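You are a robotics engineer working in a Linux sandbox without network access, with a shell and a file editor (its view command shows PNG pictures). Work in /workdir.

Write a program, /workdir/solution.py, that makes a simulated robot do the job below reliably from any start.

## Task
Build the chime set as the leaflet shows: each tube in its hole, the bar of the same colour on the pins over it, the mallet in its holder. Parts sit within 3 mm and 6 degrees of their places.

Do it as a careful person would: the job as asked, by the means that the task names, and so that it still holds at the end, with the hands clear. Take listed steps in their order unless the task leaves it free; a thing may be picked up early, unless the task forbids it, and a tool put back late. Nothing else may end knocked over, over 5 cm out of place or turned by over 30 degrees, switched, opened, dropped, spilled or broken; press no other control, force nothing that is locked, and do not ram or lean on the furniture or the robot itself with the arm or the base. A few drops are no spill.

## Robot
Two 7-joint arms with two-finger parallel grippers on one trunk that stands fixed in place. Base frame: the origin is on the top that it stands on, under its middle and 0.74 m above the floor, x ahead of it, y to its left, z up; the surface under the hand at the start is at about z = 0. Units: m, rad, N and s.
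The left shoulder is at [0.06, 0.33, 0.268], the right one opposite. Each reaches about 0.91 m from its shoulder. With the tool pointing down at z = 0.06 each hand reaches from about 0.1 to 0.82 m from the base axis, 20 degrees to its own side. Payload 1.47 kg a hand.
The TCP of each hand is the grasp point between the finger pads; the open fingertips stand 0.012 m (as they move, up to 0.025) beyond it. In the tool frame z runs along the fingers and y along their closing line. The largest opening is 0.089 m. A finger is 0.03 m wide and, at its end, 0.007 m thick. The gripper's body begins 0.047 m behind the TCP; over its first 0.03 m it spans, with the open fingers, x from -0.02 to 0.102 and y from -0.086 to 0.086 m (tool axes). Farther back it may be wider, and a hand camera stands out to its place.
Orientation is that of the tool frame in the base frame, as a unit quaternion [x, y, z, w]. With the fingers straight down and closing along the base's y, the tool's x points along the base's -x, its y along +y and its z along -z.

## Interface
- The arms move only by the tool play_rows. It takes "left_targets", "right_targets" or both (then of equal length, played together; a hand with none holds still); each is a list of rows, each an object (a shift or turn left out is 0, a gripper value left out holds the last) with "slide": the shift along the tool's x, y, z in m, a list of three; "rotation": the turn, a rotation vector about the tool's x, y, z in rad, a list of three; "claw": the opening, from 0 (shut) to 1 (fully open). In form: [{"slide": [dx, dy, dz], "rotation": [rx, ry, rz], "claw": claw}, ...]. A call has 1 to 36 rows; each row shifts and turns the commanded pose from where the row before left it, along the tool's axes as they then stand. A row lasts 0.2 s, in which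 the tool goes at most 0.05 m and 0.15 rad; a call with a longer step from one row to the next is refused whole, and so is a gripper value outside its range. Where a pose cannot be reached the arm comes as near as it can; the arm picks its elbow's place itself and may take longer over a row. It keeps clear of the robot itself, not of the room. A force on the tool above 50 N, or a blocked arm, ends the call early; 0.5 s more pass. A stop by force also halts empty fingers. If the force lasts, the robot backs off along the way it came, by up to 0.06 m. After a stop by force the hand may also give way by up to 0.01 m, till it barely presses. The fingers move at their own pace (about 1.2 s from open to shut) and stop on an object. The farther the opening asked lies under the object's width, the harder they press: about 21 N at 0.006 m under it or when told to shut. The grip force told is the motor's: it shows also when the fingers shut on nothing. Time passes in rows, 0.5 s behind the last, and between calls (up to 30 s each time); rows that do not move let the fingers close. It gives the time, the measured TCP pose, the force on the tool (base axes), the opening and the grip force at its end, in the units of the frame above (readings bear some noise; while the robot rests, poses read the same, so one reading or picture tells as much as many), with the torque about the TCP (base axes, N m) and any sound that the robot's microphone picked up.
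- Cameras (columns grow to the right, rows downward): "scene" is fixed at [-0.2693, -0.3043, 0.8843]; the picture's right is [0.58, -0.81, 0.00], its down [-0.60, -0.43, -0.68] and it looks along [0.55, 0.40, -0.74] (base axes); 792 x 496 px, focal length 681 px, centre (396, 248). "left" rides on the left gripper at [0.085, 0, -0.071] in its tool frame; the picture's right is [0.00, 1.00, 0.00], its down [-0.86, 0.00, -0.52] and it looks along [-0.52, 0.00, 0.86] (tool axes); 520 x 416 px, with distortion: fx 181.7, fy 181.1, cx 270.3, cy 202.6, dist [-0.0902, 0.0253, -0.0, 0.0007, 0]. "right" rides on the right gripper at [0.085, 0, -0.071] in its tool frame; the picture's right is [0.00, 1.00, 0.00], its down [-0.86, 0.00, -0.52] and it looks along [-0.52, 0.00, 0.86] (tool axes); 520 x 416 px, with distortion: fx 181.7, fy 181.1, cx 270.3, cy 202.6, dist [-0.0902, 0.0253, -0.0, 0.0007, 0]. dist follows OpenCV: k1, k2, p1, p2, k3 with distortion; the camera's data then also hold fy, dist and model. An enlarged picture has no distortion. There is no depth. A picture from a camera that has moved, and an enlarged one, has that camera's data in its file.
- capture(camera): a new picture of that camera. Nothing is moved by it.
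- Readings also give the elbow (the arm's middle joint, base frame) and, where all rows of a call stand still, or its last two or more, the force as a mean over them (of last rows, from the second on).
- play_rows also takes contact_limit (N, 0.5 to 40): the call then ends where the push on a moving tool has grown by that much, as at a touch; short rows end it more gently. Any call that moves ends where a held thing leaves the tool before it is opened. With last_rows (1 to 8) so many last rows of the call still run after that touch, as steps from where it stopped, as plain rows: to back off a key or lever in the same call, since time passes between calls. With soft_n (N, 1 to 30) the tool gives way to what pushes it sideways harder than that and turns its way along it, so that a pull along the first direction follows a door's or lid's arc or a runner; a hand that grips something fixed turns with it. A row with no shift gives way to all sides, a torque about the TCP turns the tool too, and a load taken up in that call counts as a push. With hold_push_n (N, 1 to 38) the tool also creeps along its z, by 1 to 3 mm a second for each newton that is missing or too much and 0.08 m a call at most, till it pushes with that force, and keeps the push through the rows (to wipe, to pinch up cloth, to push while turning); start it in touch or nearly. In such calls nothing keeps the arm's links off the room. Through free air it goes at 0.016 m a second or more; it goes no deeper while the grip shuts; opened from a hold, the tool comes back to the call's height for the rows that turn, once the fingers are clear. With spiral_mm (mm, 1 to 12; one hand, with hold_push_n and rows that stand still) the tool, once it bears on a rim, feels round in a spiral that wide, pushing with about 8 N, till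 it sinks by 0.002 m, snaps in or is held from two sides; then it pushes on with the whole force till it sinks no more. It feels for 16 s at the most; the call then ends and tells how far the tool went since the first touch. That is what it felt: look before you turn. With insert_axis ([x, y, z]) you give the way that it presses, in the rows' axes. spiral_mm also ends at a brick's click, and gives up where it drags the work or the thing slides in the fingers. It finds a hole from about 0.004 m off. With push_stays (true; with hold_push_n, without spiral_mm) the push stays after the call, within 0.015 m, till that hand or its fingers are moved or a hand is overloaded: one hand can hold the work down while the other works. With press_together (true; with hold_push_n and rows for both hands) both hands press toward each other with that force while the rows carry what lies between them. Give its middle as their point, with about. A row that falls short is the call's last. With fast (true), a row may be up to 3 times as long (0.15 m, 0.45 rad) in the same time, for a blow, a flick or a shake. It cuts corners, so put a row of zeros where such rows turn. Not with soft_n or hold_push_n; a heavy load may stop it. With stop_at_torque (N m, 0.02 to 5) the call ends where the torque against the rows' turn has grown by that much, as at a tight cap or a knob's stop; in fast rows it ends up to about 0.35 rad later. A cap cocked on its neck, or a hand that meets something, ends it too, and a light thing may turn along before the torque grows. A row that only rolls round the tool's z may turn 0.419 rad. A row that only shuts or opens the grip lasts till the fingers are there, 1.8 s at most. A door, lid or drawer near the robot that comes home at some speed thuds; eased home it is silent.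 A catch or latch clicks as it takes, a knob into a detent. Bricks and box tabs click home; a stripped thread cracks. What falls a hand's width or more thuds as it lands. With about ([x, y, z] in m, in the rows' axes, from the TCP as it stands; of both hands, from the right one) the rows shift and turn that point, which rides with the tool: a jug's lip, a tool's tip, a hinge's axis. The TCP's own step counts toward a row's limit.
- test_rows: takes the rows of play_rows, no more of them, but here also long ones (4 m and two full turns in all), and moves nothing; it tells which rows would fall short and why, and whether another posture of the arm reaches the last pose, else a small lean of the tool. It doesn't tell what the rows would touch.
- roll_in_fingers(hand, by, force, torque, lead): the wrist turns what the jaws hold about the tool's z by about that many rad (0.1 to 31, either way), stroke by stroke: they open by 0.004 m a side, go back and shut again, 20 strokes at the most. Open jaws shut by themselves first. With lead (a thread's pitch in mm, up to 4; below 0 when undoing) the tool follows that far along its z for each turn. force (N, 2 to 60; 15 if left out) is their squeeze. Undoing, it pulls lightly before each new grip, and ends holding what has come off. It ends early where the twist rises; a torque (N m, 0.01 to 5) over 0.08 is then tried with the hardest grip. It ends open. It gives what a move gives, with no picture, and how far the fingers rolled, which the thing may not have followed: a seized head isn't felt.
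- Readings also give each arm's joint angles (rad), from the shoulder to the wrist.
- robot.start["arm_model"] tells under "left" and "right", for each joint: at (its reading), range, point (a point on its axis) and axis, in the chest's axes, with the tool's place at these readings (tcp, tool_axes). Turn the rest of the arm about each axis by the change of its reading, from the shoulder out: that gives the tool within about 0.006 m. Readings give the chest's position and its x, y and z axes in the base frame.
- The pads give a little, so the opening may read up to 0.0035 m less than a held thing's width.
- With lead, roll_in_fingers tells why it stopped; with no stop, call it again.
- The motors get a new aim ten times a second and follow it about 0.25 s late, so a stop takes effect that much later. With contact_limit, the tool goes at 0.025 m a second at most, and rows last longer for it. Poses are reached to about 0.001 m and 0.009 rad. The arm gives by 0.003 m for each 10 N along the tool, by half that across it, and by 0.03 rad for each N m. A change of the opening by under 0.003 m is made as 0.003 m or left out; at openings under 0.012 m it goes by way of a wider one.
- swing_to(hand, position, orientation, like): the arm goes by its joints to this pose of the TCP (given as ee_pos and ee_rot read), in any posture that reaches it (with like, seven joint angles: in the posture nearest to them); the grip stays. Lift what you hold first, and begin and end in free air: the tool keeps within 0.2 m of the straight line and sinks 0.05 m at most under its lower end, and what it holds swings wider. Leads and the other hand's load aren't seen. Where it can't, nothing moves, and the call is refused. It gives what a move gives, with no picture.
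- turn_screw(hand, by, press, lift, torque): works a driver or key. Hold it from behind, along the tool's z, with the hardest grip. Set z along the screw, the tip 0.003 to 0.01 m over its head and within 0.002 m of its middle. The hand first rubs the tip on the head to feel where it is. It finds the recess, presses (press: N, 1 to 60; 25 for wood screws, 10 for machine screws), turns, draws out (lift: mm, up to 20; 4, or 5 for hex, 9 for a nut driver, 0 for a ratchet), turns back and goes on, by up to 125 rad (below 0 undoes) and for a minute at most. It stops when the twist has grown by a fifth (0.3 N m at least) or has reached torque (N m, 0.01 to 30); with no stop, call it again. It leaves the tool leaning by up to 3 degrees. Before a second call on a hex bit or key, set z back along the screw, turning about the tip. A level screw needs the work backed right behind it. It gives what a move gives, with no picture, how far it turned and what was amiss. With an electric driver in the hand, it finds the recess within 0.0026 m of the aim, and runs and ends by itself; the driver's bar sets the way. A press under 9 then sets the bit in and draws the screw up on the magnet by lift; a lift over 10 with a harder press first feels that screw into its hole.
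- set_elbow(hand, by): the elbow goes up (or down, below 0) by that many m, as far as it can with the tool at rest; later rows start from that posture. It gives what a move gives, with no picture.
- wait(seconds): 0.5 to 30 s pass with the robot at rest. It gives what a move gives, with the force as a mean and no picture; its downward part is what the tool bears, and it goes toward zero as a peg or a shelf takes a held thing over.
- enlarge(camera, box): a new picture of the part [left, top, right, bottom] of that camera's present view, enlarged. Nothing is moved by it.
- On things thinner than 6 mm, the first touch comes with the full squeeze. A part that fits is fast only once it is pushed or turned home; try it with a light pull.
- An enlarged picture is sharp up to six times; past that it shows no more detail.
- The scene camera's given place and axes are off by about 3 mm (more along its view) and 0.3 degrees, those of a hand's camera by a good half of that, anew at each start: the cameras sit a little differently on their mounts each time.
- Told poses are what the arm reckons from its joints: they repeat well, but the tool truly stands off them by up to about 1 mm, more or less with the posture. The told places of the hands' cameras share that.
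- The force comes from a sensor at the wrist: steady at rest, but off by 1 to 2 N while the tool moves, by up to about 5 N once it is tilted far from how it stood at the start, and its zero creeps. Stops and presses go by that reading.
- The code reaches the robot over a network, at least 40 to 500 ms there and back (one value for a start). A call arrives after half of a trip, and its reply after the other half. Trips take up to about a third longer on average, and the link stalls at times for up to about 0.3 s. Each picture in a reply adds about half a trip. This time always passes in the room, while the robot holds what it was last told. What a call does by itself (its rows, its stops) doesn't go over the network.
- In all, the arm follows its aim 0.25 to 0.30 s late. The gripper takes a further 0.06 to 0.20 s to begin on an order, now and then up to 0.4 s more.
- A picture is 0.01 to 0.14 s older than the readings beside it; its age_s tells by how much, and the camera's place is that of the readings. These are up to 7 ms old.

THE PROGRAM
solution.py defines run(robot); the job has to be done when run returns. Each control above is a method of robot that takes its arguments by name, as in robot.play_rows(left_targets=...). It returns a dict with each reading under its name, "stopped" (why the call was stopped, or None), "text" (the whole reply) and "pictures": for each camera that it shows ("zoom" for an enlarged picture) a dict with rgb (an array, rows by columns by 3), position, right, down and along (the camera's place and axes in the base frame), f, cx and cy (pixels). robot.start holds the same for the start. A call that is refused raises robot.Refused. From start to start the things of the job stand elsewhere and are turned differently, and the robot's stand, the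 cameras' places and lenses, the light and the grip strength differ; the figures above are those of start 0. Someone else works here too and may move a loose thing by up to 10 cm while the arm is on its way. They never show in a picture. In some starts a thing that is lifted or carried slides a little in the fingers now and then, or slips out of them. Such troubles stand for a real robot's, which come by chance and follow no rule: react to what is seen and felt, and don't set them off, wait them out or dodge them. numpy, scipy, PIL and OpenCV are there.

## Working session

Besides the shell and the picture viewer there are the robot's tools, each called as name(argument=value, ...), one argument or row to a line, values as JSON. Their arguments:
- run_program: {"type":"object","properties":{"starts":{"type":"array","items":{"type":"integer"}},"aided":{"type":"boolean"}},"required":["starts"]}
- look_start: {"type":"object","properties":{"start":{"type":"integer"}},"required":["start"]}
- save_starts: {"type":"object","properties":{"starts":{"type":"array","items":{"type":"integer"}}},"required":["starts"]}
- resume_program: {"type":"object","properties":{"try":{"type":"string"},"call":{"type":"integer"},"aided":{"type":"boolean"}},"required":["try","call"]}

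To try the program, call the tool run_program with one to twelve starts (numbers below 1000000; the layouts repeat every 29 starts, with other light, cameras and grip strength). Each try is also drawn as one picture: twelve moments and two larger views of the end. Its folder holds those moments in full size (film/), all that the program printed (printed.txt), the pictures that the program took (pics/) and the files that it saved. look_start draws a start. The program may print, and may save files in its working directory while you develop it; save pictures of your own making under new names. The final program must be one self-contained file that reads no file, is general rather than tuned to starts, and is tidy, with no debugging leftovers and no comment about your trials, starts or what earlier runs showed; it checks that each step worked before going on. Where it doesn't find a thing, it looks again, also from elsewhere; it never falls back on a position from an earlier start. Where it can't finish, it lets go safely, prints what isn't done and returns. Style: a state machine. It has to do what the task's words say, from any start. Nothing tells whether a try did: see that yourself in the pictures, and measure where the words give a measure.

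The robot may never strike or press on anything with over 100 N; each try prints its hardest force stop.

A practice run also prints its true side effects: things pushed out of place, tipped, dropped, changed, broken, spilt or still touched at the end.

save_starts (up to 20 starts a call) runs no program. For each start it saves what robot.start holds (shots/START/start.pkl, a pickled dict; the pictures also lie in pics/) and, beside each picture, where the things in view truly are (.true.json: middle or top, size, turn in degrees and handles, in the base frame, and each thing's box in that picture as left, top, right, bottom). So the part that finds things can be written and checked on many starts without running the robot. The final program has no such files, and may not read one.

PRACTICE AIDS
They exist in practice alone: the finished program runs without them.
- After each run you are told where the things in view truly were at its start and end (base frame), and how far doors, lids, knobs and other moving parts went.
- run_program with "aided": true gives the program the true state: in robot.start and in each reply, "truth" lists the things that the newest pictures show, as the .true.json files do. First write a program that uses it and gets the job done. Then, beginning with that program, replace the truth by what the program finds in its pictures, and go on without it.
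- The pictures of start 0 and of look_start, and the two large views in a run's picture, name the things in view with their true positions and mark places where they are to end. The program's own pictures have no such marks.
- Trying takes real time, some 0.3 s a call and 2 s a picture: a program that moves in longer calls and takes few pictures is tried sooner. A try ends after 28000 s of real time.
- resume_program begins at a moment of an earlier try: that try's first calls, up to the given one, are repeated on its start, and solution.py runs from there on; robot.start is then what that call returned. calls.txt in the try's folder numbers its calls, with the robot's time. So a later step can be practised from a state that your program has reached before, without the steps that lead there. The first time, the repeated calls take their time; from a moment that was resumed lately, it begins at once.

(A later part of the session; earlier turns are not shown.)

```bash
cd /workdir; cat src/e_planner.py
```

```text
# ---------------------------------------------------------------- planning

WIDE, NARROW = 12, 2.5  # margins to keep on the way
Grip = namedtuple("Grip", "tool held width opening cost margin", defaults=[WIDE])
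Goal = namedtuple("Goal", "kind tool rise cost")
Plan = namedtuple("Plan", "arm grip route kind")
SEAT, STAND_UP, LAY_DOWN, ASIDE, HAND_OVER, PUSH = "seat", "stand up", "lay down", "aside", "hand over", "push"
RESTING, LOOSE = (10, 10, 0.3, 0.7, 0.7, 10), (10,) * 6
FOUND, CONFIRMED, SURE = 0.6, 0.7, 0.8
HOVER, HEADROOM, RELEASE_PLAY, RUN_UP, MAX_LEAN = 60, 16, 8, 4, np.radians(58)


@functools.cache
def hand_balls(gap):
    return balls(hand_body(gap) + WRIST)


def loaded_balls(part, grip):
    return np.vstack([hand_balls(grip.width), balls(placed(grip.held, part.body), 5)])


def backed(tool, length):
    return shifted(tool, -length * tool[:3, 2])


def alike(a, b):
    return distance(a, b) < 20 and np.trace(a[:3, :3].T @ b[:3, :3]) > 2.85


def strayed(part, a, b):
    """The most by which an end of the part differs between two poses."""
    ends = part.foot / 2 + np.outer((0.5, -0.5), part.length * part.lengthwise)
    return np.linalg.norm(apply(a, ends) - apply(b, ends), axis=1).max()


def either_way(*sizes):
    return list(dict.fromkeys(sign * size for size in sizes for sign in (1, -1)))


def grips_at(part, point, approach, closing, width, depth, cost, aside=0):
    """Grips with a point of the part depth behind the fingertips; a leaning hand has it near the pads' low edge."""
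    across = np.cross(closing, approach)
    rotation = np.column_stack([across, closing, approach])
    on_pads = (np.clip(aside - 8 * across[2], -10, 10), 0, fingertip(width) - depth)
    tool = pose(apply(part.pose, point) - rotation @ on_pads, rotation)
    cost += 2 * lean(tool) + 4 * abs(closing[2])
    return [Grip(tool, inverse(tool) @ part.pose, width, min(width + play, FULL_OPENING), cost + extra)
            for play, extra in ((12, 0), (7, 0.8))]


def round_grips(part, along, radius, depth, cost):
    """The grips across a round part at a point of its axis, with the closing line about level."""
    axis = part.pose[:3, 2]
    level = unit(np.cross(axis, Z if abs(axis[2]) < 0.99 else X))
    lying = abs(axis[2]) < 0.7
    holds = [(depth, cost, 0), (4, cost + 1.5, 0), (4, cost + 2, 10), (4, cost + 2, -10)][:4 if lying else 1]
    grips = []
    for spin in np.radians(np.arange(0, 360, 15)):
        closing = turn(spin * axis) @ level
        for slant, hold in itertools.product(np.radians(np.arange(-180, 180, 7.5 if lying else 15)), holds):
            approach = turn(slant * closing) @ -axis
            if abs(closing[2]) < 0.3 and -approach[2] > np.cos(MAX_LEAN):
                grips += grips_at(part, along * Z, approach, closing, 2 * radius, *hold)
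    return grips


def bar_grips(part, side=Z):
    """The grips across a bar from one of its sides, given in its own axes: the face or a long edge."""
    along, outward = part.pose[:3, 0], part.pose[:3, :3] @ side
    across, end, grips = np.cross(outward, along), part.length / 2, []
    width, middle = (BAR_WIDTH, part.foot / 2) if side[2] else (BAR_HEIGHT, part.foot / 2 + 7 * side)
    for offset, sense, slant, roll, depth in itertools.product(
            either_way(0, 20, 42, end - 6, end + 4), (1, -1), either_way(0, 0.25, 0.5), either_way(0, 0.12, 0.24),
            (5, 3.4, 1.9)):
        leaning = turn(roll * along) @ turn(slant * across)
        cost = 0.7 * (5 - depth) + 2 * abs(slant) + 4 * abs(roll) + abs(offset) / 20 + (abs(offset) > end)
        grips += grips_at(part, middle + offset * X, leaning @ -outward, sense * leaning @ across,
                          width, depth + 7 * abs(roll), cost)
    return grips


def pushes(bar, way):
    """Poses with a fingertip just behind the end of a bar that is to go this way.

    The fingers are shut, or so far apart that the idle one passes on the other side of a neighbour.
    """
    grips, across = [], np.cross(Z, way)
    hands = [(way, 7, 0, 0), *((across, 15, gap, side * (gap / 2 + 3.5)) for gap in (0, 31, 60) for side in (1, -1))]
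    for (closing, half, gap, finger), sense, slant, roll, y in itertools.product(
            hands, (1, -1), either_way(0, 0.2), either_way(0, 0.2, 0.4), np.linspace(-10, 10, 15)):
        leaning = turn(roll * way) @ turn(slant * across)
        point = (-(way @ bar.pose[:3, 0]) * (bar.length / 2 + half + RUN_UP), y, 0)
        grip = grips_at(bar, point, leaning @ -Z, sense * leaning @ closing, gap, 3.5, abs(y) / 10)[0]
        grips.append(grip._replace(tool=grip.tool @ pose(finger * Y), opening=gap))
    return grips


def grips_for(part):
    axis = part.pose[:3, 2]
    if isinstance(part, Mallet):
        return round_grips(part, 0, BALL_RADIUS, 16 if axis[2] > 0.7 else 7, 0)
    if isinstance(part, Bar):
        sides = [side for side in (Z, Y, -Y) if part.pose[2, :3] @ side > 0.6]
        return [grip for side in sides for grip in bar_grips(part, side)]
    grips = []
    if axis[2] > -0.5:
        grips += round_grips(part, -COLLAR_HEIGHT / 2, COLLAR_RADIUS, 8, 0)
    if axis[2] < 0.5:
        grips += round_grips(part, 9 - part.length, TUBE_RADIUS, 6, 0.8)
    if abs(axis[2]) < 0.3:
        for sense, slant in itertools.product((1, -1), either_way(0, 0.2, 0.4, 0.6)):
            grips += grips_at(part, part.foot / 2, turn(slant * axis) @ unit(axis * axis[2] - Z), sense * axis,
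                              part.length, 7, 1.0)
    return grips


def crossings(start, goal, change):
    """Ways from one pose to another by a change of yaw, pitch and roll, the low and short ones first."""
    first, count = tool_angles(start), int(np.abs(change).max() // 1.2) + 1
    for extra, aisle, slant in itertools.product((0, 30, 70, 120, 180), (None, 260, 225), (0, 1, 0.4)):
        height = max(start[2, 3], goal[2, 3]) + extra
        if extra and height > 420 or slant and not 0.1 < max(lean(start), lean(goal)) < 1.3:
            continue
        ends = [shifted(end, (Z + slant * (end[:3, 2] / min(end[2, 2], -0.1) - Z)) * (height - end[2, 3]))
                for end in (start, goal)]
        a, b = (np.array([aisle, end[1, 3], height]) if aisle else end[:3, 3] for end in ends)
        crossing = [tool_pose(a + (b - a) * k / count, *(first + change * k / count)) for k in range(count + 1)]
        yield [ends[0], *crossing, ends[1], goal]


@contextlib.contextmanager
def supposed(part, at):
    """Puts a part at another pose in thought."""
    actual, part.pose = part.pose, at
    yield
    part.pose = actual


def swing_line(start, end, step):
    return np.linspace(start, end, int(np.abs(end - start).max() / step) + 2)[1:]


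class Bay:
    """Knows where things are, and finds grips, goals and ways that keep clear of them."""

    def __init__(self):
        self.bench, self.frame, self.leaflet = Bench(), Frame(), Leaflet()
        self.tubes, self.bars, self.mallet = [Tube(n) for n in NOTES], [Bar(n) for n in NOTES], Mallet()
        self.parts = [*self.tubes, *self.bars, self.mallet]
        self.lying_place = self.stroke = None

    def solids(self, but=None):
        return [s for thing in (self.bench, self.frame, self.leaflet, *self.parts) if thing is not but
                for s in thing.solids()]

    def supports(self):
        return placed(self.bench.pose, self.bench.supports)

    def floor(self, point):
        """The height of the deck, the rack, the board or the table under a point."""
        if (np.abs(apply(inverse(self.frame.pose), point)[:2]) < (62, 130)).all():
            return DECK_TOP
        x, y, _ = apply(inverse(self.bench.pose), point)
        if abs(x) < 45 and 160 < y < 376:
            return RACK_TOP
        return BOARD_TOP if abs(x) < 100 and -404 < y < 386 else 0

    def trials(self, eye, patch, part, rests):
        """The resting poses in which the part would show its colour on the line from the eye to the patch."""
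        trials = []
        for (at, shifts), floor in itertools.product(rests, (0, BOARD_TOP, RACK_TOP, DECK_TOP)):
            mark = apply(at, part.mark)
            place = eye + (patch - eye) * (mark[2] + floor - eye[2]) / (patch[2] - eye[2])
            if self.floor(place) == floor:
                trials.append((shifted(at, place - mark), shifts))
        return trials

    def identify(self, views, part, patch):
        """The best fit of the part at rest where a patch of its colour shows."""
        others, rests, matches = self.solids(part) + STAND, part.rests(), []
        for some in (rests[:1], rests[1:]):
            matches.append(recognise(views, part, self.trials(views[0].eye, patch, part, some), RESTING, others))
            if matches[-1].quality > SURE:
                break
        return best_of(matches)

    def candidates(self, view, part, centre, reach):
        """Poses in which a wide picture may show the part, the likeliest first."""
        coloured = [s for thing in (self.leaflet, *self.parts) if thing is not part for s in thing.solids(4)]
        points = patches(view, part.hues, centre * (1, 1, 0) + 15 * Z, reach)
        found = []
        for patch in points[~hidden(view.eye, points, coloured + self.bench.solids() + view.blinds)][:6]:
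            found.append(self.identify([view], part, patch))
            if found[-1].quality > SURE:
                break
        return [match.pose for match in sorted(found, key=lambda match: -match.quality)[:3] if match.quality > 0.4]

    def identify_loose(self, views, part, middle, direction, length):
        """The best fit of the part, in any pose, to a streak of its colour."""
        pitch, yaw = np.degrees([-np.arcsin(direction[2]), np.arctan2(direction[1], direction[0])])
        tumbles = part.tumbles(pitch, yaw, np.clip((part.length - length) / 2 + 12, 12, 60))
        trials = [(pose(middle - spin @ part.mark, spin), shifts) for spin, shifts in tumbles]
        return recognise(views, part, trials, LOOSE, self.solids(part) + STAND, count=12)

    def loose_candidates(self, views, part, centre):
        """Poses in which wide pictures from several sides may show the part, the likeliest first."""
        known = [*self.leaflet.solids(10), *self.frame.solids(), *self.bench.solids(8), *self.supports()[:2]]
        if part is self.mallet:
            least = 0.1
            known += placed(self.bench.pose, Bench.woodwork) + [s for other in self.parts for s in other.solids(6)]
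        else:
            deck = apply(self.frame.pose, grid(6, 60, 120))[None]
            wood = np.concatenate([[0], *(tint(view.sample(deck, part.hues))[view.shows(deck)] for view in views)])
            least = np.percentile(wood, 80) + 0.04
            known += [s for other in self.parts if other.hues == part.hues for s in other.solids(6)]
        others = self.solids(part) + STAND
        found = [fit(views, part, self.seat(part), LOOSE, 5, others)]
        for streak in itertools.islice(streaks(views, part.hues, least, centre, known, self.frame.solids(-2)[:3]), 4):
            found.append(self.identify_loose(views, part, *streak))
            if found[-1].quality > SURE:
                break
        else:
            found += [fit(views, part, guess, LOOSE, 5, others)
                      for view in views[:2] for guess in self.candidates(view, part, centre, 300)]
        return [match.pose for match in sorted(found, key=lambda match: -match.quality)[:3] if match.quality > 0.4]

    def verify(self, views, part, guess):
        """The best fit near a guess in close pictures from several sides; a pose at rest is preferred."""
        mark = apply(guess, part.mark)
        loose = best_of([fit(views, part, guess, LOOSE, 4, self.solids(part) + STAND),
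                         self.identify_loose(views, part, mark, guess[:3, :3] @ part.lengthwise, part.length)])
        resting = self.identify(views, part, mark)
        return resting if resting.quality > loose.quality - 0.05 else loose

    def disturbed(self, views, part):
        """The loose parts near this one that the pictures do not show where they were."""
        near = [other for other in self.parts if other is not part and other.pose is not None
                and not self.seated(other) and distance(other.pose, part.pose) < 150]
        matches = [fit(views, other, other.pose, RESTING, 4, self.solids(other) + STAND) for other in near]
        return [other for other, match in zip(near, matches)
                if match.quality < FOUND or strayed(other, other.pose, match.pose) > 3]

    def precedence(self, part):
        """What lies on top of something is taken first, a lying tube last, and else the nearest to the frame."""
        return apply(part.pose, part.foot / 2)[2] < part.aloft, part.pose[2, 2] < 0.9, distance(part.pose, self.frame.pose)

    def seat(self, part):
        return self.frame.pose @ part.seat

    def move_frame(self, at):
        """Takes a new measure of the frame's pose; what is seated in it goes along."""
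        for part in filter(self.seated, self.parts):
            part.pose = at @ inverse(self.frame.pose) @ part.pose
        self.frame.pose = at

    def seated(self, part, proud=0):
        if part.pose is None:
            return False
        off = inverse(self.seat(part)) @ part.pose
        aligned = abs(off[0, 0]) > np.cos(0.06) and off[2, 2] > 0.9 if isinstance(part, Bar) else off[2, 2] > np.cos(0.1)
        return np.hypot(*off[:2, 3]) < part.play and -2.5 < off[2, 3] < 2.5 + proud and aligned

    def lift(self, part, tool):
        """The way out of a grip: up until the part is free of any hole, stand or pins, then back."""
        foot = apply(part.pose, part.foot)
        rim = DECK_TOP + (PIN_TOP if isinstance(part, Bar) else HOLDER[2])
        x, y, _ = apply(inverse(self.frame.pose), foot)
        if abs(x) > 68 or not -161 < y < 137 or foot[2] < RACK_TOP:
            rim = Bench.stand_top if isinstance(part, Mallet) else 0
        free = shifted(tool, Z * (8 + (max(rim - foot[2], 0) if part.pose[2, 2] > 0.9 else 0)))
        return [free, backed(free, 30)]

    def room(self, spheres, tools, part):
        """For each tool pose the gap between the balls and the things about; -1 if they touch the bench top."""
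        spheres = carried(spheres, tools)
        return np.where(clearance(spheres, self.supports(), 2).min(1) > 0.5,
                        clearance(spheres, self.solids(part) + STAND, 10).min(1), -1)

    def follow(self, arm, joints, waypoints, part=None):
        """The joints after a move, or None if it is out of reach or takes a link too near to a thing."""
        followed = arm.follow(joints, waypoints)
        if followed is not None and clearance(followed[1], self.solids(part) + self.supports() + MAST).min() > 6:
            return followed[0]
        return None

    def routes(self, arm, joints, start, goal, spheres, part=None, margin=WIDE):
        """Free ways to the goal, each with the joints at its end."""
        obstacles = self.solids(part) + self.supports() + STAND
        margin = min(margin, clearance(carried(spheres, [start, goal]), obstacles).min() - 1.5)
        for change in arm.turns(joints, start, goal):
            misses = 0
            for waypoints in crossings(start, goal, change):
                end = self.follow(arm, joints, [start] + waypoints, part)
                misses += end is None
                if misses >= 9:
                    break
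                path = between([start] + waypoints, 12, 0.08)
                if end is not None and clearance(carried(spheres, path), obstacles).min() > margin:
                    yield waypoints, end

    def free_swing(self, arm, start, end):
        """How far an arm gets from one posture straight toward another while it stays well clear of things."""
        line = swing_line(start, end, 0.05)
        tools, links = map(np.array, zip(*map(arm.posture, [arm.joints, *line])))
        obstacles = self.solids() + self.supports()
        gaps = np.minimum(clearance(links, obstacles + MAST).min(1),
                          clearance(carried(hand_balls(round(arm.gap)), tools), obstacles + STAND).min(1))
        margins = np.minimum(gaps[0] - 1 + 15 * np.abs(line - arm.joints).max(1), 25)
        free = (gaps[1:] > margins) & (np.abs(tools[1:, :3, 3] - (320, 0, 320)) < (220, 600, 300)).all(1)
        return [start, *line[free.cumprod() > 0]][-1]

    def unwinding(self, arm):
        """Postures by which an arm can swing back to its parking posture: two random trees grow till they meet."""
        trees, aim = ([[arm.joints]], [[PARKED_JOINTS]]), PARKED_JOINTS
        for k in range(400):
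            for tree in trees[::(-1) ** k]:
                branch = min(tree, key=lambda branch: np.abs(branch[-1] - aim).sum())
                aim = self.free_swing(arm, branch[-1], aim)
                tree.append(branch + [aim])
            if np.allclose(trees[0][-1][-1], trees[1][-1][-1]):
                break
            low, high = np.sort([arm.joints, PARKED_JOINTS], 0)
            aim = np.random.uniform(low - 0.8, high + 0.8).clip(*arm.range.T)
        else:
            return []
        (start, *rest), postures = trees[0][-1] + trees[1][-1][-2::-1], []
        while rest:
            far = next(k for k in reversed(range(len(rest)))
                       if k == 0 or np.allclose(self.free_swing(arm, start, rest[k]), rest[k]))
            postures += list(swing_line(start, rest[far], 0.5))
            start, *rest = rest[far:]
        return postures

    def spots(self, part):
        """Free places where a part can be set down, the roomiest first: on the board and, for a bar, on the rack."""
        rack, board = grid(11, 0, 77) + (0, 279, RACK_TOP), grid(35, 70, 105) + (0, -265, BOARD_TOP)
        for area, least in ((rack, 25), (board, 45))[not isinstance(part, Bar):]:
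            places = apply(self.bench.pose, area)
            room = clearance(as_balls(places + (least - 20) * Z), self.solids(part) + STAND, 150)
            yield from (places[k] for k in np.argsort(-room)[:6] if room[k] > least)

    def goals(self, arm, part, kind, grip):
        """Tool poses that bring a part, held in this grip, to a goal of this kind; the best first."""
        held = inverse(grip.held)
        if kind == HAND_OVER:
            places = itertools.product((262, 290, 230), [22 * arm.sign], (280, 340))
            return [Goal(kind, tool_pose(place, np.pi, 0, arm.sign * np.pi / 2), 0, 0) for place in places]
        if kind == ASIDE:
            face = (grip.tool @ grip.held)[:3, 2] if isinstance(part, Bar) else Z
            tool = pose((0, 0, 0), turn_between(face, unit(face + np.sign(face[2]) * Z))) @ grip.tool  # a bar on edge is to fall flat
            spheres = carried(loaded_balls(part, grip), [tool])[0]
            under = np.r_[apply(tool @ grip.held, part.foot / 2)[:2], (spheres[:, 2] - spheres[:, 3]).min()]
            tools, rise = [shifted(tool, spot - under + 2 * Z) for spot in self.spots(part)], HEADROOM
        elif kind == LAY_DOWN:
            place, rise = self.lying_place, HEADROOM
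            sideways = (place[:3, :3] @ held[:3, :3])[:, 2]
            axis = place[:3, 2]
            spin = turn_between(unit(sideways - axis * (axis @ sideways)), unit(axis * axis[2] - Z))
            tools = [pose(place[:3, 3], spin @ place[:3, :3]) @ held]
        else:
            places = [self.seat(part)] if kind == SEAT else [pose(spot - part.foot) for spot in self.spots(part)]
            rise = HEADROOM + (part.travel if kind == SEAT else 0)
            spins = np.radians(np.arange(0, 360, 180 if isinstance(part, Bar) else 15 if kind == SEAT else 30))
            if isinstance(part, Bar):
                spins = spins[[int((grip.tool @ grip.held)[:3, 0] @ places[0][:3, 0] < 0)]]
            else:
                spins = spins - tool_angles(held)[0]
            tools = [place @ pose((0, 0, 0), turn(spin * Z)) @ held for place in places for spin in spins]
        tools = [tool for tool in tools if lean(tool) < MAX_LEAN + 0.1 or kind == ASIDE]
        spheres = np.vstack([hand_balls(grip.width), hand_balls(grip.width + RELEASE_PLAY)])
        goals = []
        for short in (0, 2, 4, 6) if kind == SEAT else (0,):
            if not tools:
                break
            gaps = self.room(spheres, [shifted(tool, short * Z) for tool in tools], part)
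            for tool, gap in zip(tools, gaps):
                yaw = tool_angles(tool)[0]
                cost = 0.3 * abs(arm.twist(tool) - arm.twist(grip.tool)) + 0.1 * (short - gap) + arm.effort(tool)
                if gap > 1:
                    goals.append(Goal(kind, shifted(tool, short * Z), rise - short,
                                      cost + 2 * (kind == SEAT) * abs(np.sin(yaw))))
            tools = [tool for tool, gap in zip(tools, gaps) if gap <= 1]
        return sorted(goals, key=lambda goal: goal.cost)

    def carries(self, arm, joints, start, part, grip, goals, ways=1):
        """The goals that the loaded hand can get to, each with up to so many ways."""
        hand, loaded = hand_balls(grip.width), loaded_balls(part, grip)
        for goal in goals:
            above = shifted(goal.tool, goal.rise * Z)
            if self.room(hand, between([above, goal.tool], 8, 1) + [backed(goal.tool, HOVER)], part).min() < 1:
                continue
            routes = itertools.islice(self.routes(arm, joints, start, above, loaded, part, grip.margin), ways + 1)
            down_and_away = [above, goal.tool, backed(goal.tool, HOVER)]
            yield from itertools.islice(((goal, route) for route, end in routes
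                                         if self.follow(arm, end, down_and_away, part) is not None), ways)

    def free_grips(self, grips, part, shift=np.zeros(3)):
        """The grips in which, after a shift, the open hand touches nothing; tight ones cost more."""
        free = []
        for opening in {grip.opening for grip in grips}:
            some = [grip for grip in grips if grip.opening == opening]
            gaps = self.room(hand_balls(opening), [shifted(grip.tool, shift) for grip in some], part)
            free += [grip._replace(cost=grip.cost + 2.5 * (1 - gap / 10) ** 2)
                     for grip, gap in zip(some, gaps) if gap > 1]
        return free

    def price(self, arm, grip, part):
        snags = sum(alike(snag, grip.tool) for snag in part.snags)
        return grip.cost + arm.effort(grip.tool) + 0.6 * arm.parked() + 3 * snags

    def pick(self, arms, part, kind, allows, margin=WIDE):
        """The best arm, grip and way there from which the part can be put to a goal of this kind."""
        options = [(arm, grip._replace(margin=margin)) for grip in self.free_grips(grips_for(part), part) for arm in arms]
        refused, failures = [], 0
        for arm, grip in sorted(options, key=lambda option: self.price(*option, part)):
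            if len(refused) > 12 or failures > 80:
                break
            if sum(a is arm and alike(tool, grip.tool) for a, tool in refused) > 1:
                continue
            if kind in (SEAT, STAND_UP) and grip.held[2, 2] > -np.cos(MAX_LEAN + 0.1):
                continue
            hover, lift = backed(grip.tool, HOVER), self.lift(part, grip.tool)
            if self.room(hand_balls(grip.opening), between([hover, grip.tool, *lift], 6, 1), part).min() < 1:
                continue
            goals = self.goals(arm, part, kind, grip)
            hand = hand_balls(max(grip.opening, round(arm.gap)))
            ways = self.routes(arm, arm.joints, arm.tool, hover, hand, None, margin) if goals else ()
            for route, joints in itertools.islice(ways, 1):
                joints = self.follow(arm, joints, [hover, grip.tool, *lift], part)
                carries = () if joints is None else self.carries(arm, joints, lift[-1], part, grip, goals[:12])
                for goal, onward in itertools.islice(carries, 2):
                    if allows(arm, [*route, grip.tool, *lift, *onward, goal.tool]):
                        return Plan(arm, grip, route, kind)
                    refused.append((arm, grip.tool))
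            failures += bool(goals)
        return None

    def takeovers(self, giver, taker, part):
        """Grips, with the ways to them, in which one hand can take a bar from the other and then seat it."""
        hand = placed(giver.tool, hand_body(giver.gap))
        for grip in sorted(bar_grips(part), key=lambda grip: grip.cost + abs(taker.twist(grip.tool))):
            spheres = hand_balls(grip.opening)
            if clearance(carried(spheres, [grip.tool]), hand).min() > 9 and self.goals(taker, part, SEAT, grip):
                routes = self.routes(taker, taker.joints, taker.tool, backed(grip.tool, HOVER), spheres)
                yield grip, next(routes, (None,))[0]

    def find_lying_place(self, arms, part, allows):
        """A pose in which the tube, once laid there, can be taken with a leaning hand and stood up."""
        for spot, angle in itertools.product(self.spots(part), np.radians((-90, -135, 180, 135, 90, -45, 45, 0))):
            place = part.lying(spot, heading(angle))
            with supposed(part, place):
                plan = self.pick(arms, part, STAND_UP, allows)
            if plan and self.room(hand_balls(plan.grip.opening + 20), [backed(plan.grip.tool, 6)], part)[0] >= 10:
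                return place
        return None

    def strokes(self, arms, bar, allows):
        """Free strokes along a bar after which it can be gripped."""
        actual, others = bar.pose, self.solids(bar)
        for kind, length, sense in itertools.product((SEAT, ASIDE), (48, 36, 24), (1, -1)):
            way = sense * unit(actual[:3, 0] * (1, 1, 0))
            pushed = shifted(actual, length * way)
            gaps = clearance(carried(balls(bar.body), between([actual, pushed], 5, 1)), others).min(1)
            if gaps.min() > min(gaps[0], 0) - 1.5 and self.floor(actual[:3, 3]) == self.floor(pushed[:3, 3] + 8 * way):
                with supposed(bar, pushed):
                    helps = self.pick(arms, bar, kind, allows)
                if helps:
                    yield (length + RUN_UP) * way

    def plan_rescue(self, arms, part, allows):
        """How to get a part out of a tight place: by setting it aside or, if a bar has no grip, by pushing it."""
        plan = self.pick(arms, part, ASIDE, allows)
        if plan or not isinstance(part, Bar):
            return plan
        for self.stroke in self.strokes(arms, part, allows):
            options = itertools.product(arms, self.free_grips(pushes(part, unit(self.stroke)), part, self.stroke))
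            for arm, grip in sorted(options, key=lambda option: self.price(*option, part))[:60]:
                end = shifted(grip.tool, self.stroke)
                way = [backed(grip.tool, HOVER), grip.tool, end, backed(end, HOVER)]
                if self.room(hand_balls(grip.opening), between(way, 6, 1), part).min() < 1:
                    continue
                hand = hand_balls(max(grip.opening, round(arm.gap)))
                route, joints = next(self.routes(arm, arm.joints, arm.tool, way[0], hand), (None, None))
                if route and self.follow(arm, joints, way, part) is not None and allows(arm, route + way):
                    return Plan(arm, grip, route, PUSH)
        return None

    def plan(self, arms, part, allows):
        """How to take a part: straight to its seat if that can be done, else by way of a better pose."""
        kinds = [SEAT]
        if isinstance(part, Tube):
            kinds = [SEAT, STAND_UP, LAY_DOWN][0 if part.pose[2, 2] > 0.9 else 1:]
        for margin, kind in itertools.product((WIDE, NARROW), kinds):
            if kind == LAY_DOWN and margin == WIDE:
                self.lying_place = self.find_lying_place(arms, part, allows)
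            plan = (kind != LAY_DOWN or self.lying_place is not None) and self.pick(arms, part, kind, allows, margin)
            if plan:
                return plan
        return None
```

```bash
cd /workdir; cat src/f_job.py
```

```text
# ---------------------------------------------------------------- the job

# Places to look from: the arm, the tool's place in the bench's axes, and its yaw in degrees.
LOOKOUTS = (("right", (-10, -230, 330), 180), ("left", (-10, 270, 330), 180), ("right", (-10, -20, 330), 180),
            ("right", (-10, -380, 330), 180), ("left", (-10, 130, 300), 90), ("right", (-10, -170, 300), -90),
            ("right", (0, -150, 300), 90), ("left", (-10, 400, 300), 135))
# Places to look at one spot from: the tool's x in the bench's axes, its y from the spot, and its yaw.
ROUND = ((-50, 50, -90), (-10, 110, 180), (-10, -110, 180), (-50, -50, 90))
STILL = (1.5, 1.5, 0.5, 0.05, 0.05, 0.2)
MOST_TRIES, MOST_ENTRIES = 12, 22


def surroundings(thing, at, margin):
    """Points that span the thing at a pose, with a margin."""
    spheres = balls(placed(at, thing.body), 6)
    return (spheres[:, None, :3] + grid(1, 1, 1, 1) * (spheres[:, 3:, None] + margin)).reshape(-1, 3)


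class Job:
    """The state machine: each state is a method that returns the next state."""

    def __init__(self, robot):
        self.robot, self.bay = robot, Bay()
        self.arms = {side: Arm(robot, side) for side in ("left", "right")}
        self.arm = self.part = self.grip = self.route = self.kind = self.goal = self.probe = None
        self.entries = self.checks = 0

    def run(self):
        state = self.find_frame
        while state:
            state = state()

    # ------------------------------------------------------------ moving and looking

    def cross(self, arm, goal):
        """Takes an empty hand to a pose by a free way."""
        if distance(arm.tool, goal) < 5 and np.allclose(arm.tool[:3, :3], goal[:3, :3], atol=0.05):
            return True
        routes = self.bay.routes(arm, arm.joints, arm.tool, goal, hand_balls(round(arm.gap)))
        for route, _ in itertools.islice(routes, 6):
            if arm.allows(route):
                return not arm.move(route)
        return False

    def travel(self, arm, goal):
        """Crosses to a pose; an arm that is too wound up for that first swings back to its parking posture."""
        if not self.cross(arm, goal):
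            return self.unwind(arm) and self.cross(arm, goal)
        arm.raise_elbow()
        return True

    def unwind(self, arm):
        if np.abs(arm.joints - PARKED_JOINTS).max() < 0.3:
            return False
        any(self.cross(arm, shifted(arm.tool, rise * Z)) for rise in (150, 100, 50) if arm.tool[2, 3] + rise < 400)
        return any(arm.swing(self.bay.unwinding(arm)) and distance(arm.tool, arm.parking) < 60 for _ in range(4))

    def other(self, arm):
        return next(other for other in self.arms.values() if other is not arm)

    def make_way(self, arm):
        return self.travel(self.other(arm), self.other(arm).parking)

    def allows(self, arm, waypoints):
        return self.make_way(arm) and arm.allows(waypoints)

    def visit(self, arm, place, yaw):
        """Takes a hand to a place given in the bench's axes."""
        self.make_way(arm)
        return self.travel(arm, self.bay.bench.pose @ tool_pose(place, np.radians(yaw)))

    def locate(self, arm, part, guess, least=FOUND):
        """Looks closely for a part near a guess, and notes its pose if it is there."""
        view = arm.look(surroundings(part, guess, 20))
        if view is None:
            return False
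        others = self.bay.solids(part) + STAND
        match = recognise([view], part, [(guess, grid(2, 16, 16))], RESTING, others)
        if match.quality < SURE:
            loose = recognise([view], part, [(guess, grid(3, 12, 12, 12))], LOOSE, others)
            if loose.quality > match.quality + 0.1 and loose.pose[2, 3] > guess[2, 3] - 2:
                match = loose
        if match.quality > least:
            part.pose = match.pose
        return match.quality > least

    def scan(self, arm, parts):
        """Looks for missing parts from where the hand is: first in a wide picture, then closely."""
        bay, centre = self.bay, arm.tool[:3, 3] * (1, 1, 0)
        wide = arm.look(centre + grid(250, 250, 250))
        for part in parts:
            if part.tries and self.locate(arm, part, bay.seat(part), SURE):
                continue
            if part is bay.mallet and self.locate(arm, part, bay.bench.pose @ pose(Bench.stand + part.length * Z)):
                continue
            for guess in bay.candidates(wide, part, centre, 300):
                match = bay.identify([arm.look(surroundings(part, guess, 20)) or wide], part, apply(guess, part.mark))
                if match.quality > FOUND:
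                    part.pose = match.pose
                    break

    def search(self, parts, near):
        """Goes from lookout to lookout, the nearest first, until the parts are found."""
        near = apply(inverse(self.bay.bench.pose), near)
        for part in parts:
            part.pose = None
        for side, place, yaw in sorted(LOOKOUTS, key=lambda lookout: abs(lookout[1][1] - near[1]) + 2 * abs(180 - abs(lookout[2]))):
            missing = [part for part in parts if part.pose is None]
            if missing and self.visit(self.arms[side], place, yaw):
                self.scan(self.arms[side], missing)

    def encircle(self, spot, points):
        """Pictures of the points from four sides of a spot."""
        arm = min(self.arms.values(), key=lambda arm: abs(spot[1] - arm.shoulder[1]) + 200 * arm.parked())
        y, views = np.clip(apply(inverse(self.bay.bench.pose), spot)[1], -400, 350), []
        for x, aside, yaw in ROUND[::1 if tool_angles(arm.tool)[0] < 0 else -1]:
            if self.visit(arm, (x, y + aside, 300), yaw):
                views.append(arm.look(points, 1 / 3))
        return list(filter(None, views))

    def hunt(self, part, near):
        """Looks for a part in any pose, near a place first; gives the loose parts that turn out to have moved too."""
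        bay, part.pose = self.bay, None
        stretches = sorted(apply(bay.bench.pose, grid(300, 0, 300)), key=lambda spot: abs(spot[1] - near[1]))
        for spot in (near * (1, 1, 0), *stretches):
            wide = self.encircle(spot, spot + grid(250, 250, 250))
            for guess in bay.loose_candidates(wide, part, spot) if len(wide) > 1 else ():
                close = self.encircle(guess[:3, 3], surroundings(part, guess, 20))
                match = bay.verify(close, part, guess) if len(close) > 1 else NO_MATCH
                if match.quality > CONFIRMED:
                    part.pose = match.pose
                    return bay.disturbed(wide, part)
        return []

    def calibrate(self, arm):
        """Looks at the level frame with the hand turned three ways, which gives its pose and the camera's bias."""
        frame = self.bay.frame
        slopes, values = [np.diag([0.02, 0.02, 1, 0.05, 0.05, 0.05, 50, 50, 50])], [np.zeros(9)]
        for yaw in (90, 135, 180):
            if not self.visit(arm, (0, 0, 200), arm.sign * yaw):
                continue
            view = arm.look(apply(frame.pose, grid(75, 75, 75)))
            match = recognise([view], frame, [(frame.pose, grid(2, 16, 16))], (10, 10, 10, 2, 2, 2), [])
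            if match.quality > FOUND:
                centre = match.pose[:3, 3]
                slopes += [np.hstack([np.diag([1, 1, 0]), -view.axes, np.cross(np.eye(3), centre - view.eye) @ view.axes]),
                           200 * np.hstack([np.diag([0, 0, 1]), np.zeros((3, 3)), -view.axes])]
                values += [centre - frame.pose[:3, 3], 200 * turn_vector(match.pose[:3, :3] @ frame.pose[:3, :3].T)]
        change = np.linalg.lstsq(np.vstack(slopes), np.concatenate(values), rcond=None)[0]
        frame.pose = pose(frame.pose[:3, 3] + change[:3] * (1, 1, 0), turn(change[2] * Z) @ frame.pose[:3, :3])
        arm.bias = arm.bias + change[3:]
        return len(values) >= 5

    def holds(self):
        return self.arm.holds(self.grip.width)

    def inspect(self, with_frame):
        """Measures how the part sits in the hand and, in the same picture, where the frame is; gives the picture."""
        arm, part, bay = self.arm, self.part, self.bay
        guess, axes = arm.tool @ self.grip.held, arm.tool[:3, :3]
        points = surroundings(part, guess, 8)
        if with_frame:
            points = np.vstack([points, apply(bay.seat(part), part.foot + part.travel * Z) + grid(25, 25, 25)])
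        view, others = arm.look(points), bay.solids(part)
        spread = (4, 1, 4, 5 if isinstance(part, Mallet) or abs(axes[2, 1]) > 0.1 else 1.5, 6, 1.5)
        match = recognise([view], part, [(guess, grid(1, 4, 1, 4) @ axes.T)], spread, others, axes)
        if match.quality < SURE:
            pinch = apply(arm.tool, (0, 0, fingertip(arm.gap) - 8))
            swings = [pose(pinch, turn(angle * axes[:, 1])) @ pose(-pinch) for angle in np.radians(np.arange(-40, 41, 4))]
            slid = recognise([view], part, [(swing @ guess, grid(2, 20, 0, 20) @ axes.T) for swing in swings], spread, others, axes)
            match = slid if slid.quality > match.quality + 0.1 else match
        if match.quality < 0.5:
            return None
        part.pose = match.pose
        self.grip = self.grip._replace(held=inverse(arm.tool) @ part.pose)
        if with_frame:
            match = fit([view], bay.frame, bay.frame.pose, STILL, 2.5, [s for p in bay.parts for s in p.solids(1)])
            if match.quality > FOUND:
                bay.move_frame(match.pose)
        return view

    def close_in(self, arm, grip):
        """Goes into a grip and shuts the fingers; draws back again unless they then hold the part."""
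        arm.move([backed(grip.tool, 30)], step=15)
        touched = any(arm.move([backed(grip.tool, back)], step=5, contact_limit=6) for back in (3, 0))
        if not touched and not arm.set_gap(0) and arm.holds(grip.width):
            return True
        arm.set_gap(grip.opening)
        arm.move([backed(grip.tool, HOVER)], step=12)
        return False

    # ------------------------------------------------------------ states

    def find_frame(self):
        """Draws the hands back from the wall and looks for the frame and the leaflet behind it."""
        bay, left = self.bay, self.arms["left"]
        for arm in self.arms.values():
            arm.move([tool_pose((280, arm.tool[1, 3], 360))], gap=44)
        places = [(pose(cell + (280, 120, DECK_TOP)), grid(3, 45, 45)) for cell in grid(90, 90, 180)]
        for y in (left.tool[1, 3], 200, -50):
            lookout = tool_pose((280, y, 360))
            if not left.allows([lookout]) or left.move([lookout]):
                continue
            views = [arm.look(grid(500, 500, 500) + 500 * X) for arm in self.arms.values()]
            views.append(View(self.robot.capture(camera="scene")["pictures"]["scene"]))
            for view in views:
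                match = recognise([view], bay.frame, places, (10, 10, 1, 0.1, 0.1, 3), [])
                if match.quality > SURE and match.seen > 100:
                    level = turn(turn_vector(match.pose[:3, :3])[2] * Z)
                    bay.bench.pose = pose(match.pose[:3, 3] * (1, 1, 0), level)
                    bay.frame.pose = shifted(bay.bench.pose, DECK_TOP * Z)
                    behind = bay.bench.pose @ Bench.leaflet
                    trials = [(behind @ pose((0, 0, 0), turn(angle * Z)), grid(3, 15, 90)) for angle in (-0.04, 0, 0.04)]
                    match = best_of(recognise([view], bay.leaflet, trials, (5, 10, 1, 0.3, 0.3, 1), bay.frame.solids(8))
                                    for view in views)
                    bay.leaflet.pose = match.pose if match.quality > 0.5 else behind
                    return self.survey
        print("The frame was not found; nothing was built.")
        return None

    def survey(self):
        bay = self.bay
        for side, parts, y in (("left", bay.bars, 270), ("right", [bay.mallet, *bay.tubes], -230)):
            self.calibrate(self.arms[side])
            bay.bench.pose = shifted(bay.frame.pose, -DECK_TOP * Z)
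            self.search(parts, apply(bay.bench.pose, y * Y))
        return self.choose

    def choose(self):
        """Takes up the next part of the leaflet's present step for which there is a way."""
        bay = self.bay
        tubes = [tube for tube in bay.tubes if not bay.seated(tube)]
        bars = [bar for bar, tube in zip(bay.bars, bay.tubes) if not bay.seated(bar) and tube not in tubes]
        for step in (tubes, bars, [] if bay.seated(bay.mallet) else [bay.mallet]):
            step = [part for part in step if part.tries < MOST_TRIES]
            known = sorted((part for part in step if part.pose is not None), key=bay.precedence)
            for planner, part in itertools.product((bay.plan, bay.plan_rescue), known):
                plan = planner(list(self.arms.values()), part, self.allows)
                if plan:
                    self.part, (self.arm, self.grip, self.route, self.kind) = part, plan
                    part.tries += 1
                    return self.approach
            if step:
                part = min(step, key=lambda part: part.tries)
                part.tries += 3
                self.hunt(part, (part if part in known else bay.frame).pose[:3, 3])
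                return self.choose
        return self.check

    def approach(self):
        """Goes to just above the part and looks at it again."""
        arm, part, planned = self.arm, self.part, self.part.pose
        if arm.move(self.route, 15 + 2 * self.grip.margin, self.grip.opening):
            return self.recover
        if self.kind == PUSH:
            return self.push
        if not self.locate(arm, part, planned):
            part.snags += (self.grip.tool,)
            return self.recover
        tool = part.pose @ inverse(self.grip.held)
        way = between([backed(tool, HOVER), tool], 6, 1)
        if strayed(part, planned, part.pose) > 8 or self.bay.room(hand_balls(self.grip.opening), way, part).min() < 0.3:
            return self.choose
        self.grip = self.grip._replace(tool=tool)
        return self.grasp

    def push(self):
        """Shifts a bar along itself with a fingertip."""
        arm, tool = self.arm, self.grip.tool
        self.part.snags += (tool,)
        arm.move([backed(tool, 14)], step=10)
        if not arm.move([tool], step=2, contact_limit=4):
            arm.move([shifted(tool, self.bay.stroke)], step=3, contact_limit=8)
        arm.move([backed(arm.tool, HOVER)], step=10)
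        return self.recover

    def grasp(self):
        arm, tool = self.arm, self.grip.tool
        if not self.close_in(arm, self.grip):
            self.part.snags += (tool,)
            return self.recover
        arm.move(self.bay.lift(self.part, tool), step=10)
        self.entries = 0
        return self.carry if self.holds() else self.recover

    def carry(self):
        """Takes the part to above its goal."""
        arm, part, bay = self.arm, self.part, self.bay
        grip = self.grip._replace(tool=arm.tool)
        part.pose = arm.tool @ grip.held
        goals = bay.goals(arm, part, self.kind, grip)
        for goal, route in itertools.islice(bay.carries(arm, arm.joints, arm.tool, part, grip, goals, 3), 15):
            if arm.allows(route + [goal.tool]):
                self.goal = goal
                arm.move(route + [shifted(route[-1], (goal.kind == SEAT) * part.sidestep * Y)], 11 + 2 * grip.margin)
                return self.recover if not self.holds() else self.set_down if goal.kind == ASIDE else self.align
        return self.set_down if self.kind == ASIDE else self.put_aside

    def align(self):
        """Corrects the goal for the way the part sits in the hand; after two misses it aims round in a spiral."""
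        arm, part, bay, goal = self.arm, self.part, self.bay, self.goal
        self.entries += 1
        if self.entries > MOST_ENTRIES:
            return self.put_aside
        seating, held = goal.kind == SEAT, self.grip.held
        target = inverse(bay.frame.pose) @ goal.tool @ held
        beside = shifted(goal.tool, goal.rise * Z + seating * part.sidestep * Y)
        if distance(arm.tool, beside) > 3:
            arm.move([beside], step=15)
        if not self.holds():
            return self.recover
        view = self.inspect(seating)
        if view is None:
            return self.align
        if goal.kind == HAND_OVER:
            return self.hand_over
        if seating and isinstance(part, Bar) and lettering(view, part) < 0.3:
            self.kind, self.grip = HAND_OVER, self.grip._replace(held=self.grip.held @ Bar.over)
            return self.carry
        if strayed(part, held, self.grip.held) > 5:
            return self.carry
        self.goal = goal._replace(tool=bay.frame.pose @ target @ inverse(self.grip.held))
        self.probe = 0.75 * np.sqrt(max(self.entries - 2, 0)) * heading(2.4 * self.entries)
        return self.lower

    def hand_over(self):
        """Passes a bar that is held face down to the other hand, which takes it from the side of its letter."""
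        giver, taker = self.arm, self.other(self.arm)
        for grip, route in itertools.islice(self.bay.takeovers(giver, taker, self.part), 12):
            if route and taker.allows(route + [grip.tool]):
                if not taker.move(route, gap=grip.opening) and self.close_in(taker, grip):
                    giver.set_gap(self.grip.opening)
                    giver.move([backed(giver.aim, HOVER)], step=12)
                    self.arm, self.grip, self.kind, self.entries = taker, grip, SEAT, 0
                break
        else:
            self.kind, self.grip = STAND_UP, self.grip._replace(held=self.grip.held @ Bar.over)
        self.make_way(self.arm)
        self.arm.set_gap(0)
        return self.carry if self.holds() else self.recover

    def lower(self):
        """Closes in on the mouth by the arm's readings, then feels the part down to its goal."""
        arm, part, (kind, tool, rise, _) = self.arm, self.part, self.goal
        tool, mouth = shifted(tool, self.probe), rise - HEADROOM
        arm.move([shifted(tool, (mouth + 10) * Z)], step=10)
        stopped = any(arm.move([shifted(tool, (mouth + height) * Z)], step=3, contact_limit=6) for height in (5, 2))
        unloaded = arm.force[2]
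        if not stopped:
            heights = [*np.arange(mouth + 1, mouth - 5, -1), *np.arange(mouth - 6, 3, -4)] if mouth else []
            heights += [3, 2, 1, 0, -1] if mouth else [1, 0, -1, -2]
            arm.play([shifted(tool, height * Z) for height in heights], contact_limit=7)
        if not self.holds():
            return self.recover
        above = arm.tool[2, 3] - tool[2, 3]
        on_pins = isinstance(part, Bar) and kind == SEAT
        if above < 4 and (not on_pins or not self.inspect(False) or self.bay.seated(part, part.travel - mouth + 2)):
            for _ in range(3):
                if arm.force[2] - unloaded > 1.2:
                    arm.move([shifted(arm.aim, Z)])
            part.pose = tool @ self.grip.held
            if kind == SEAT:
                part.pose[2, 3] = self.bay.seat(part)[2, 3]
            return self.nestle if part is self.bay.mallet else self.release
        arm.move([shifted(arm.tool, (rise - above) * Z)], step=8)
        return self.align

    def nestle(self):
        """Leans the mallet on one side of its hole with its foot on that same side, where it stays nearly upright."""
        arm, side = self.arm, self.bay.frame.pose[:3, :3] @ unit(Y - X)
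        ball = (arm.aim @ self.grip.held)[:3, 3]
        place = self.part.pose[:3, 3] * (1, 1, 0) + 2.8 * side + (ball[2] + 0.5) * Z
        arm.move([pose(place, turn(0.017 * np.cross(side, Z))) @ pose(-ball) @ arm.aim], step=1)
        return self.release

    def release(self):
        """Lets go, draws back and looks where the part has come to rest."""
        arm, part = self.arm, self.part
        for play in (2.5, RELEASE_PLAY):
            arm.set_gap(self.grip.width + play)
        arm.move([backed(arm.aim, HOVER)], step=15)
        arm.raise_elbow()
        return self.choose if self.locate(arm, part, part.pose) else self.recover

    def put_aside(self):
        """Gives up seating the part in this grip."""
        self.kind = ASIDE
        return self.carry

    def set_down(self):
        """Lowers the part as it is held till it touches something, and lets go."""
        arm = self.arm
        arm.move([shifted(arm.tool, -arm.tool[2, 3] * Z)], step=2, contact_limit=4)
        arm.set_gap(self.grip.width + RELEASE_PLAY)
        arm.move([backed(arm.tool, HOVER)], step=12)
        return self.recover

    def recover(self):
        """The part is not where it was thought to be: looks for it, and for whatever it has shifted."""
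        near, lost = self.arm.tool[:3, 3], [self.part]
        self.part.pose = None
        if self.arm.gap < 20:
            self.arm.set_gap(30)
        for part in lost:
            lost += [other for other in self.hunt(part, near) if other not in lost]
        return self.choose

    def check(self):
        """Looks the finished set over once more, and takes up again whatever is out of place."""
        bay, arm = self.bay, self.arm or self.arms["right"]
        self.checks += 1
        if self.checks < 4 and self.visit(arm, (-10, -50, 310), 180):
            for part in (*bay.bars, bay.mallet):
                if bay.seated(part) and not (self.locate(arm, part, part.pose) and bay.seated(part)):
                    self.part = part
                    return self.recover
        return self.finish

    def finish(self):
        for arm in self.arms.values():
            self.travel(arm, arm.parking)
        undone = [part.name for part in self.bay.parts if not self.bay.seated(part)]
        print("Not in place: " + ", ".join(undone) + "." if undone else "The chime set is built.")


def run(robot):
    Job(robot).run()
```

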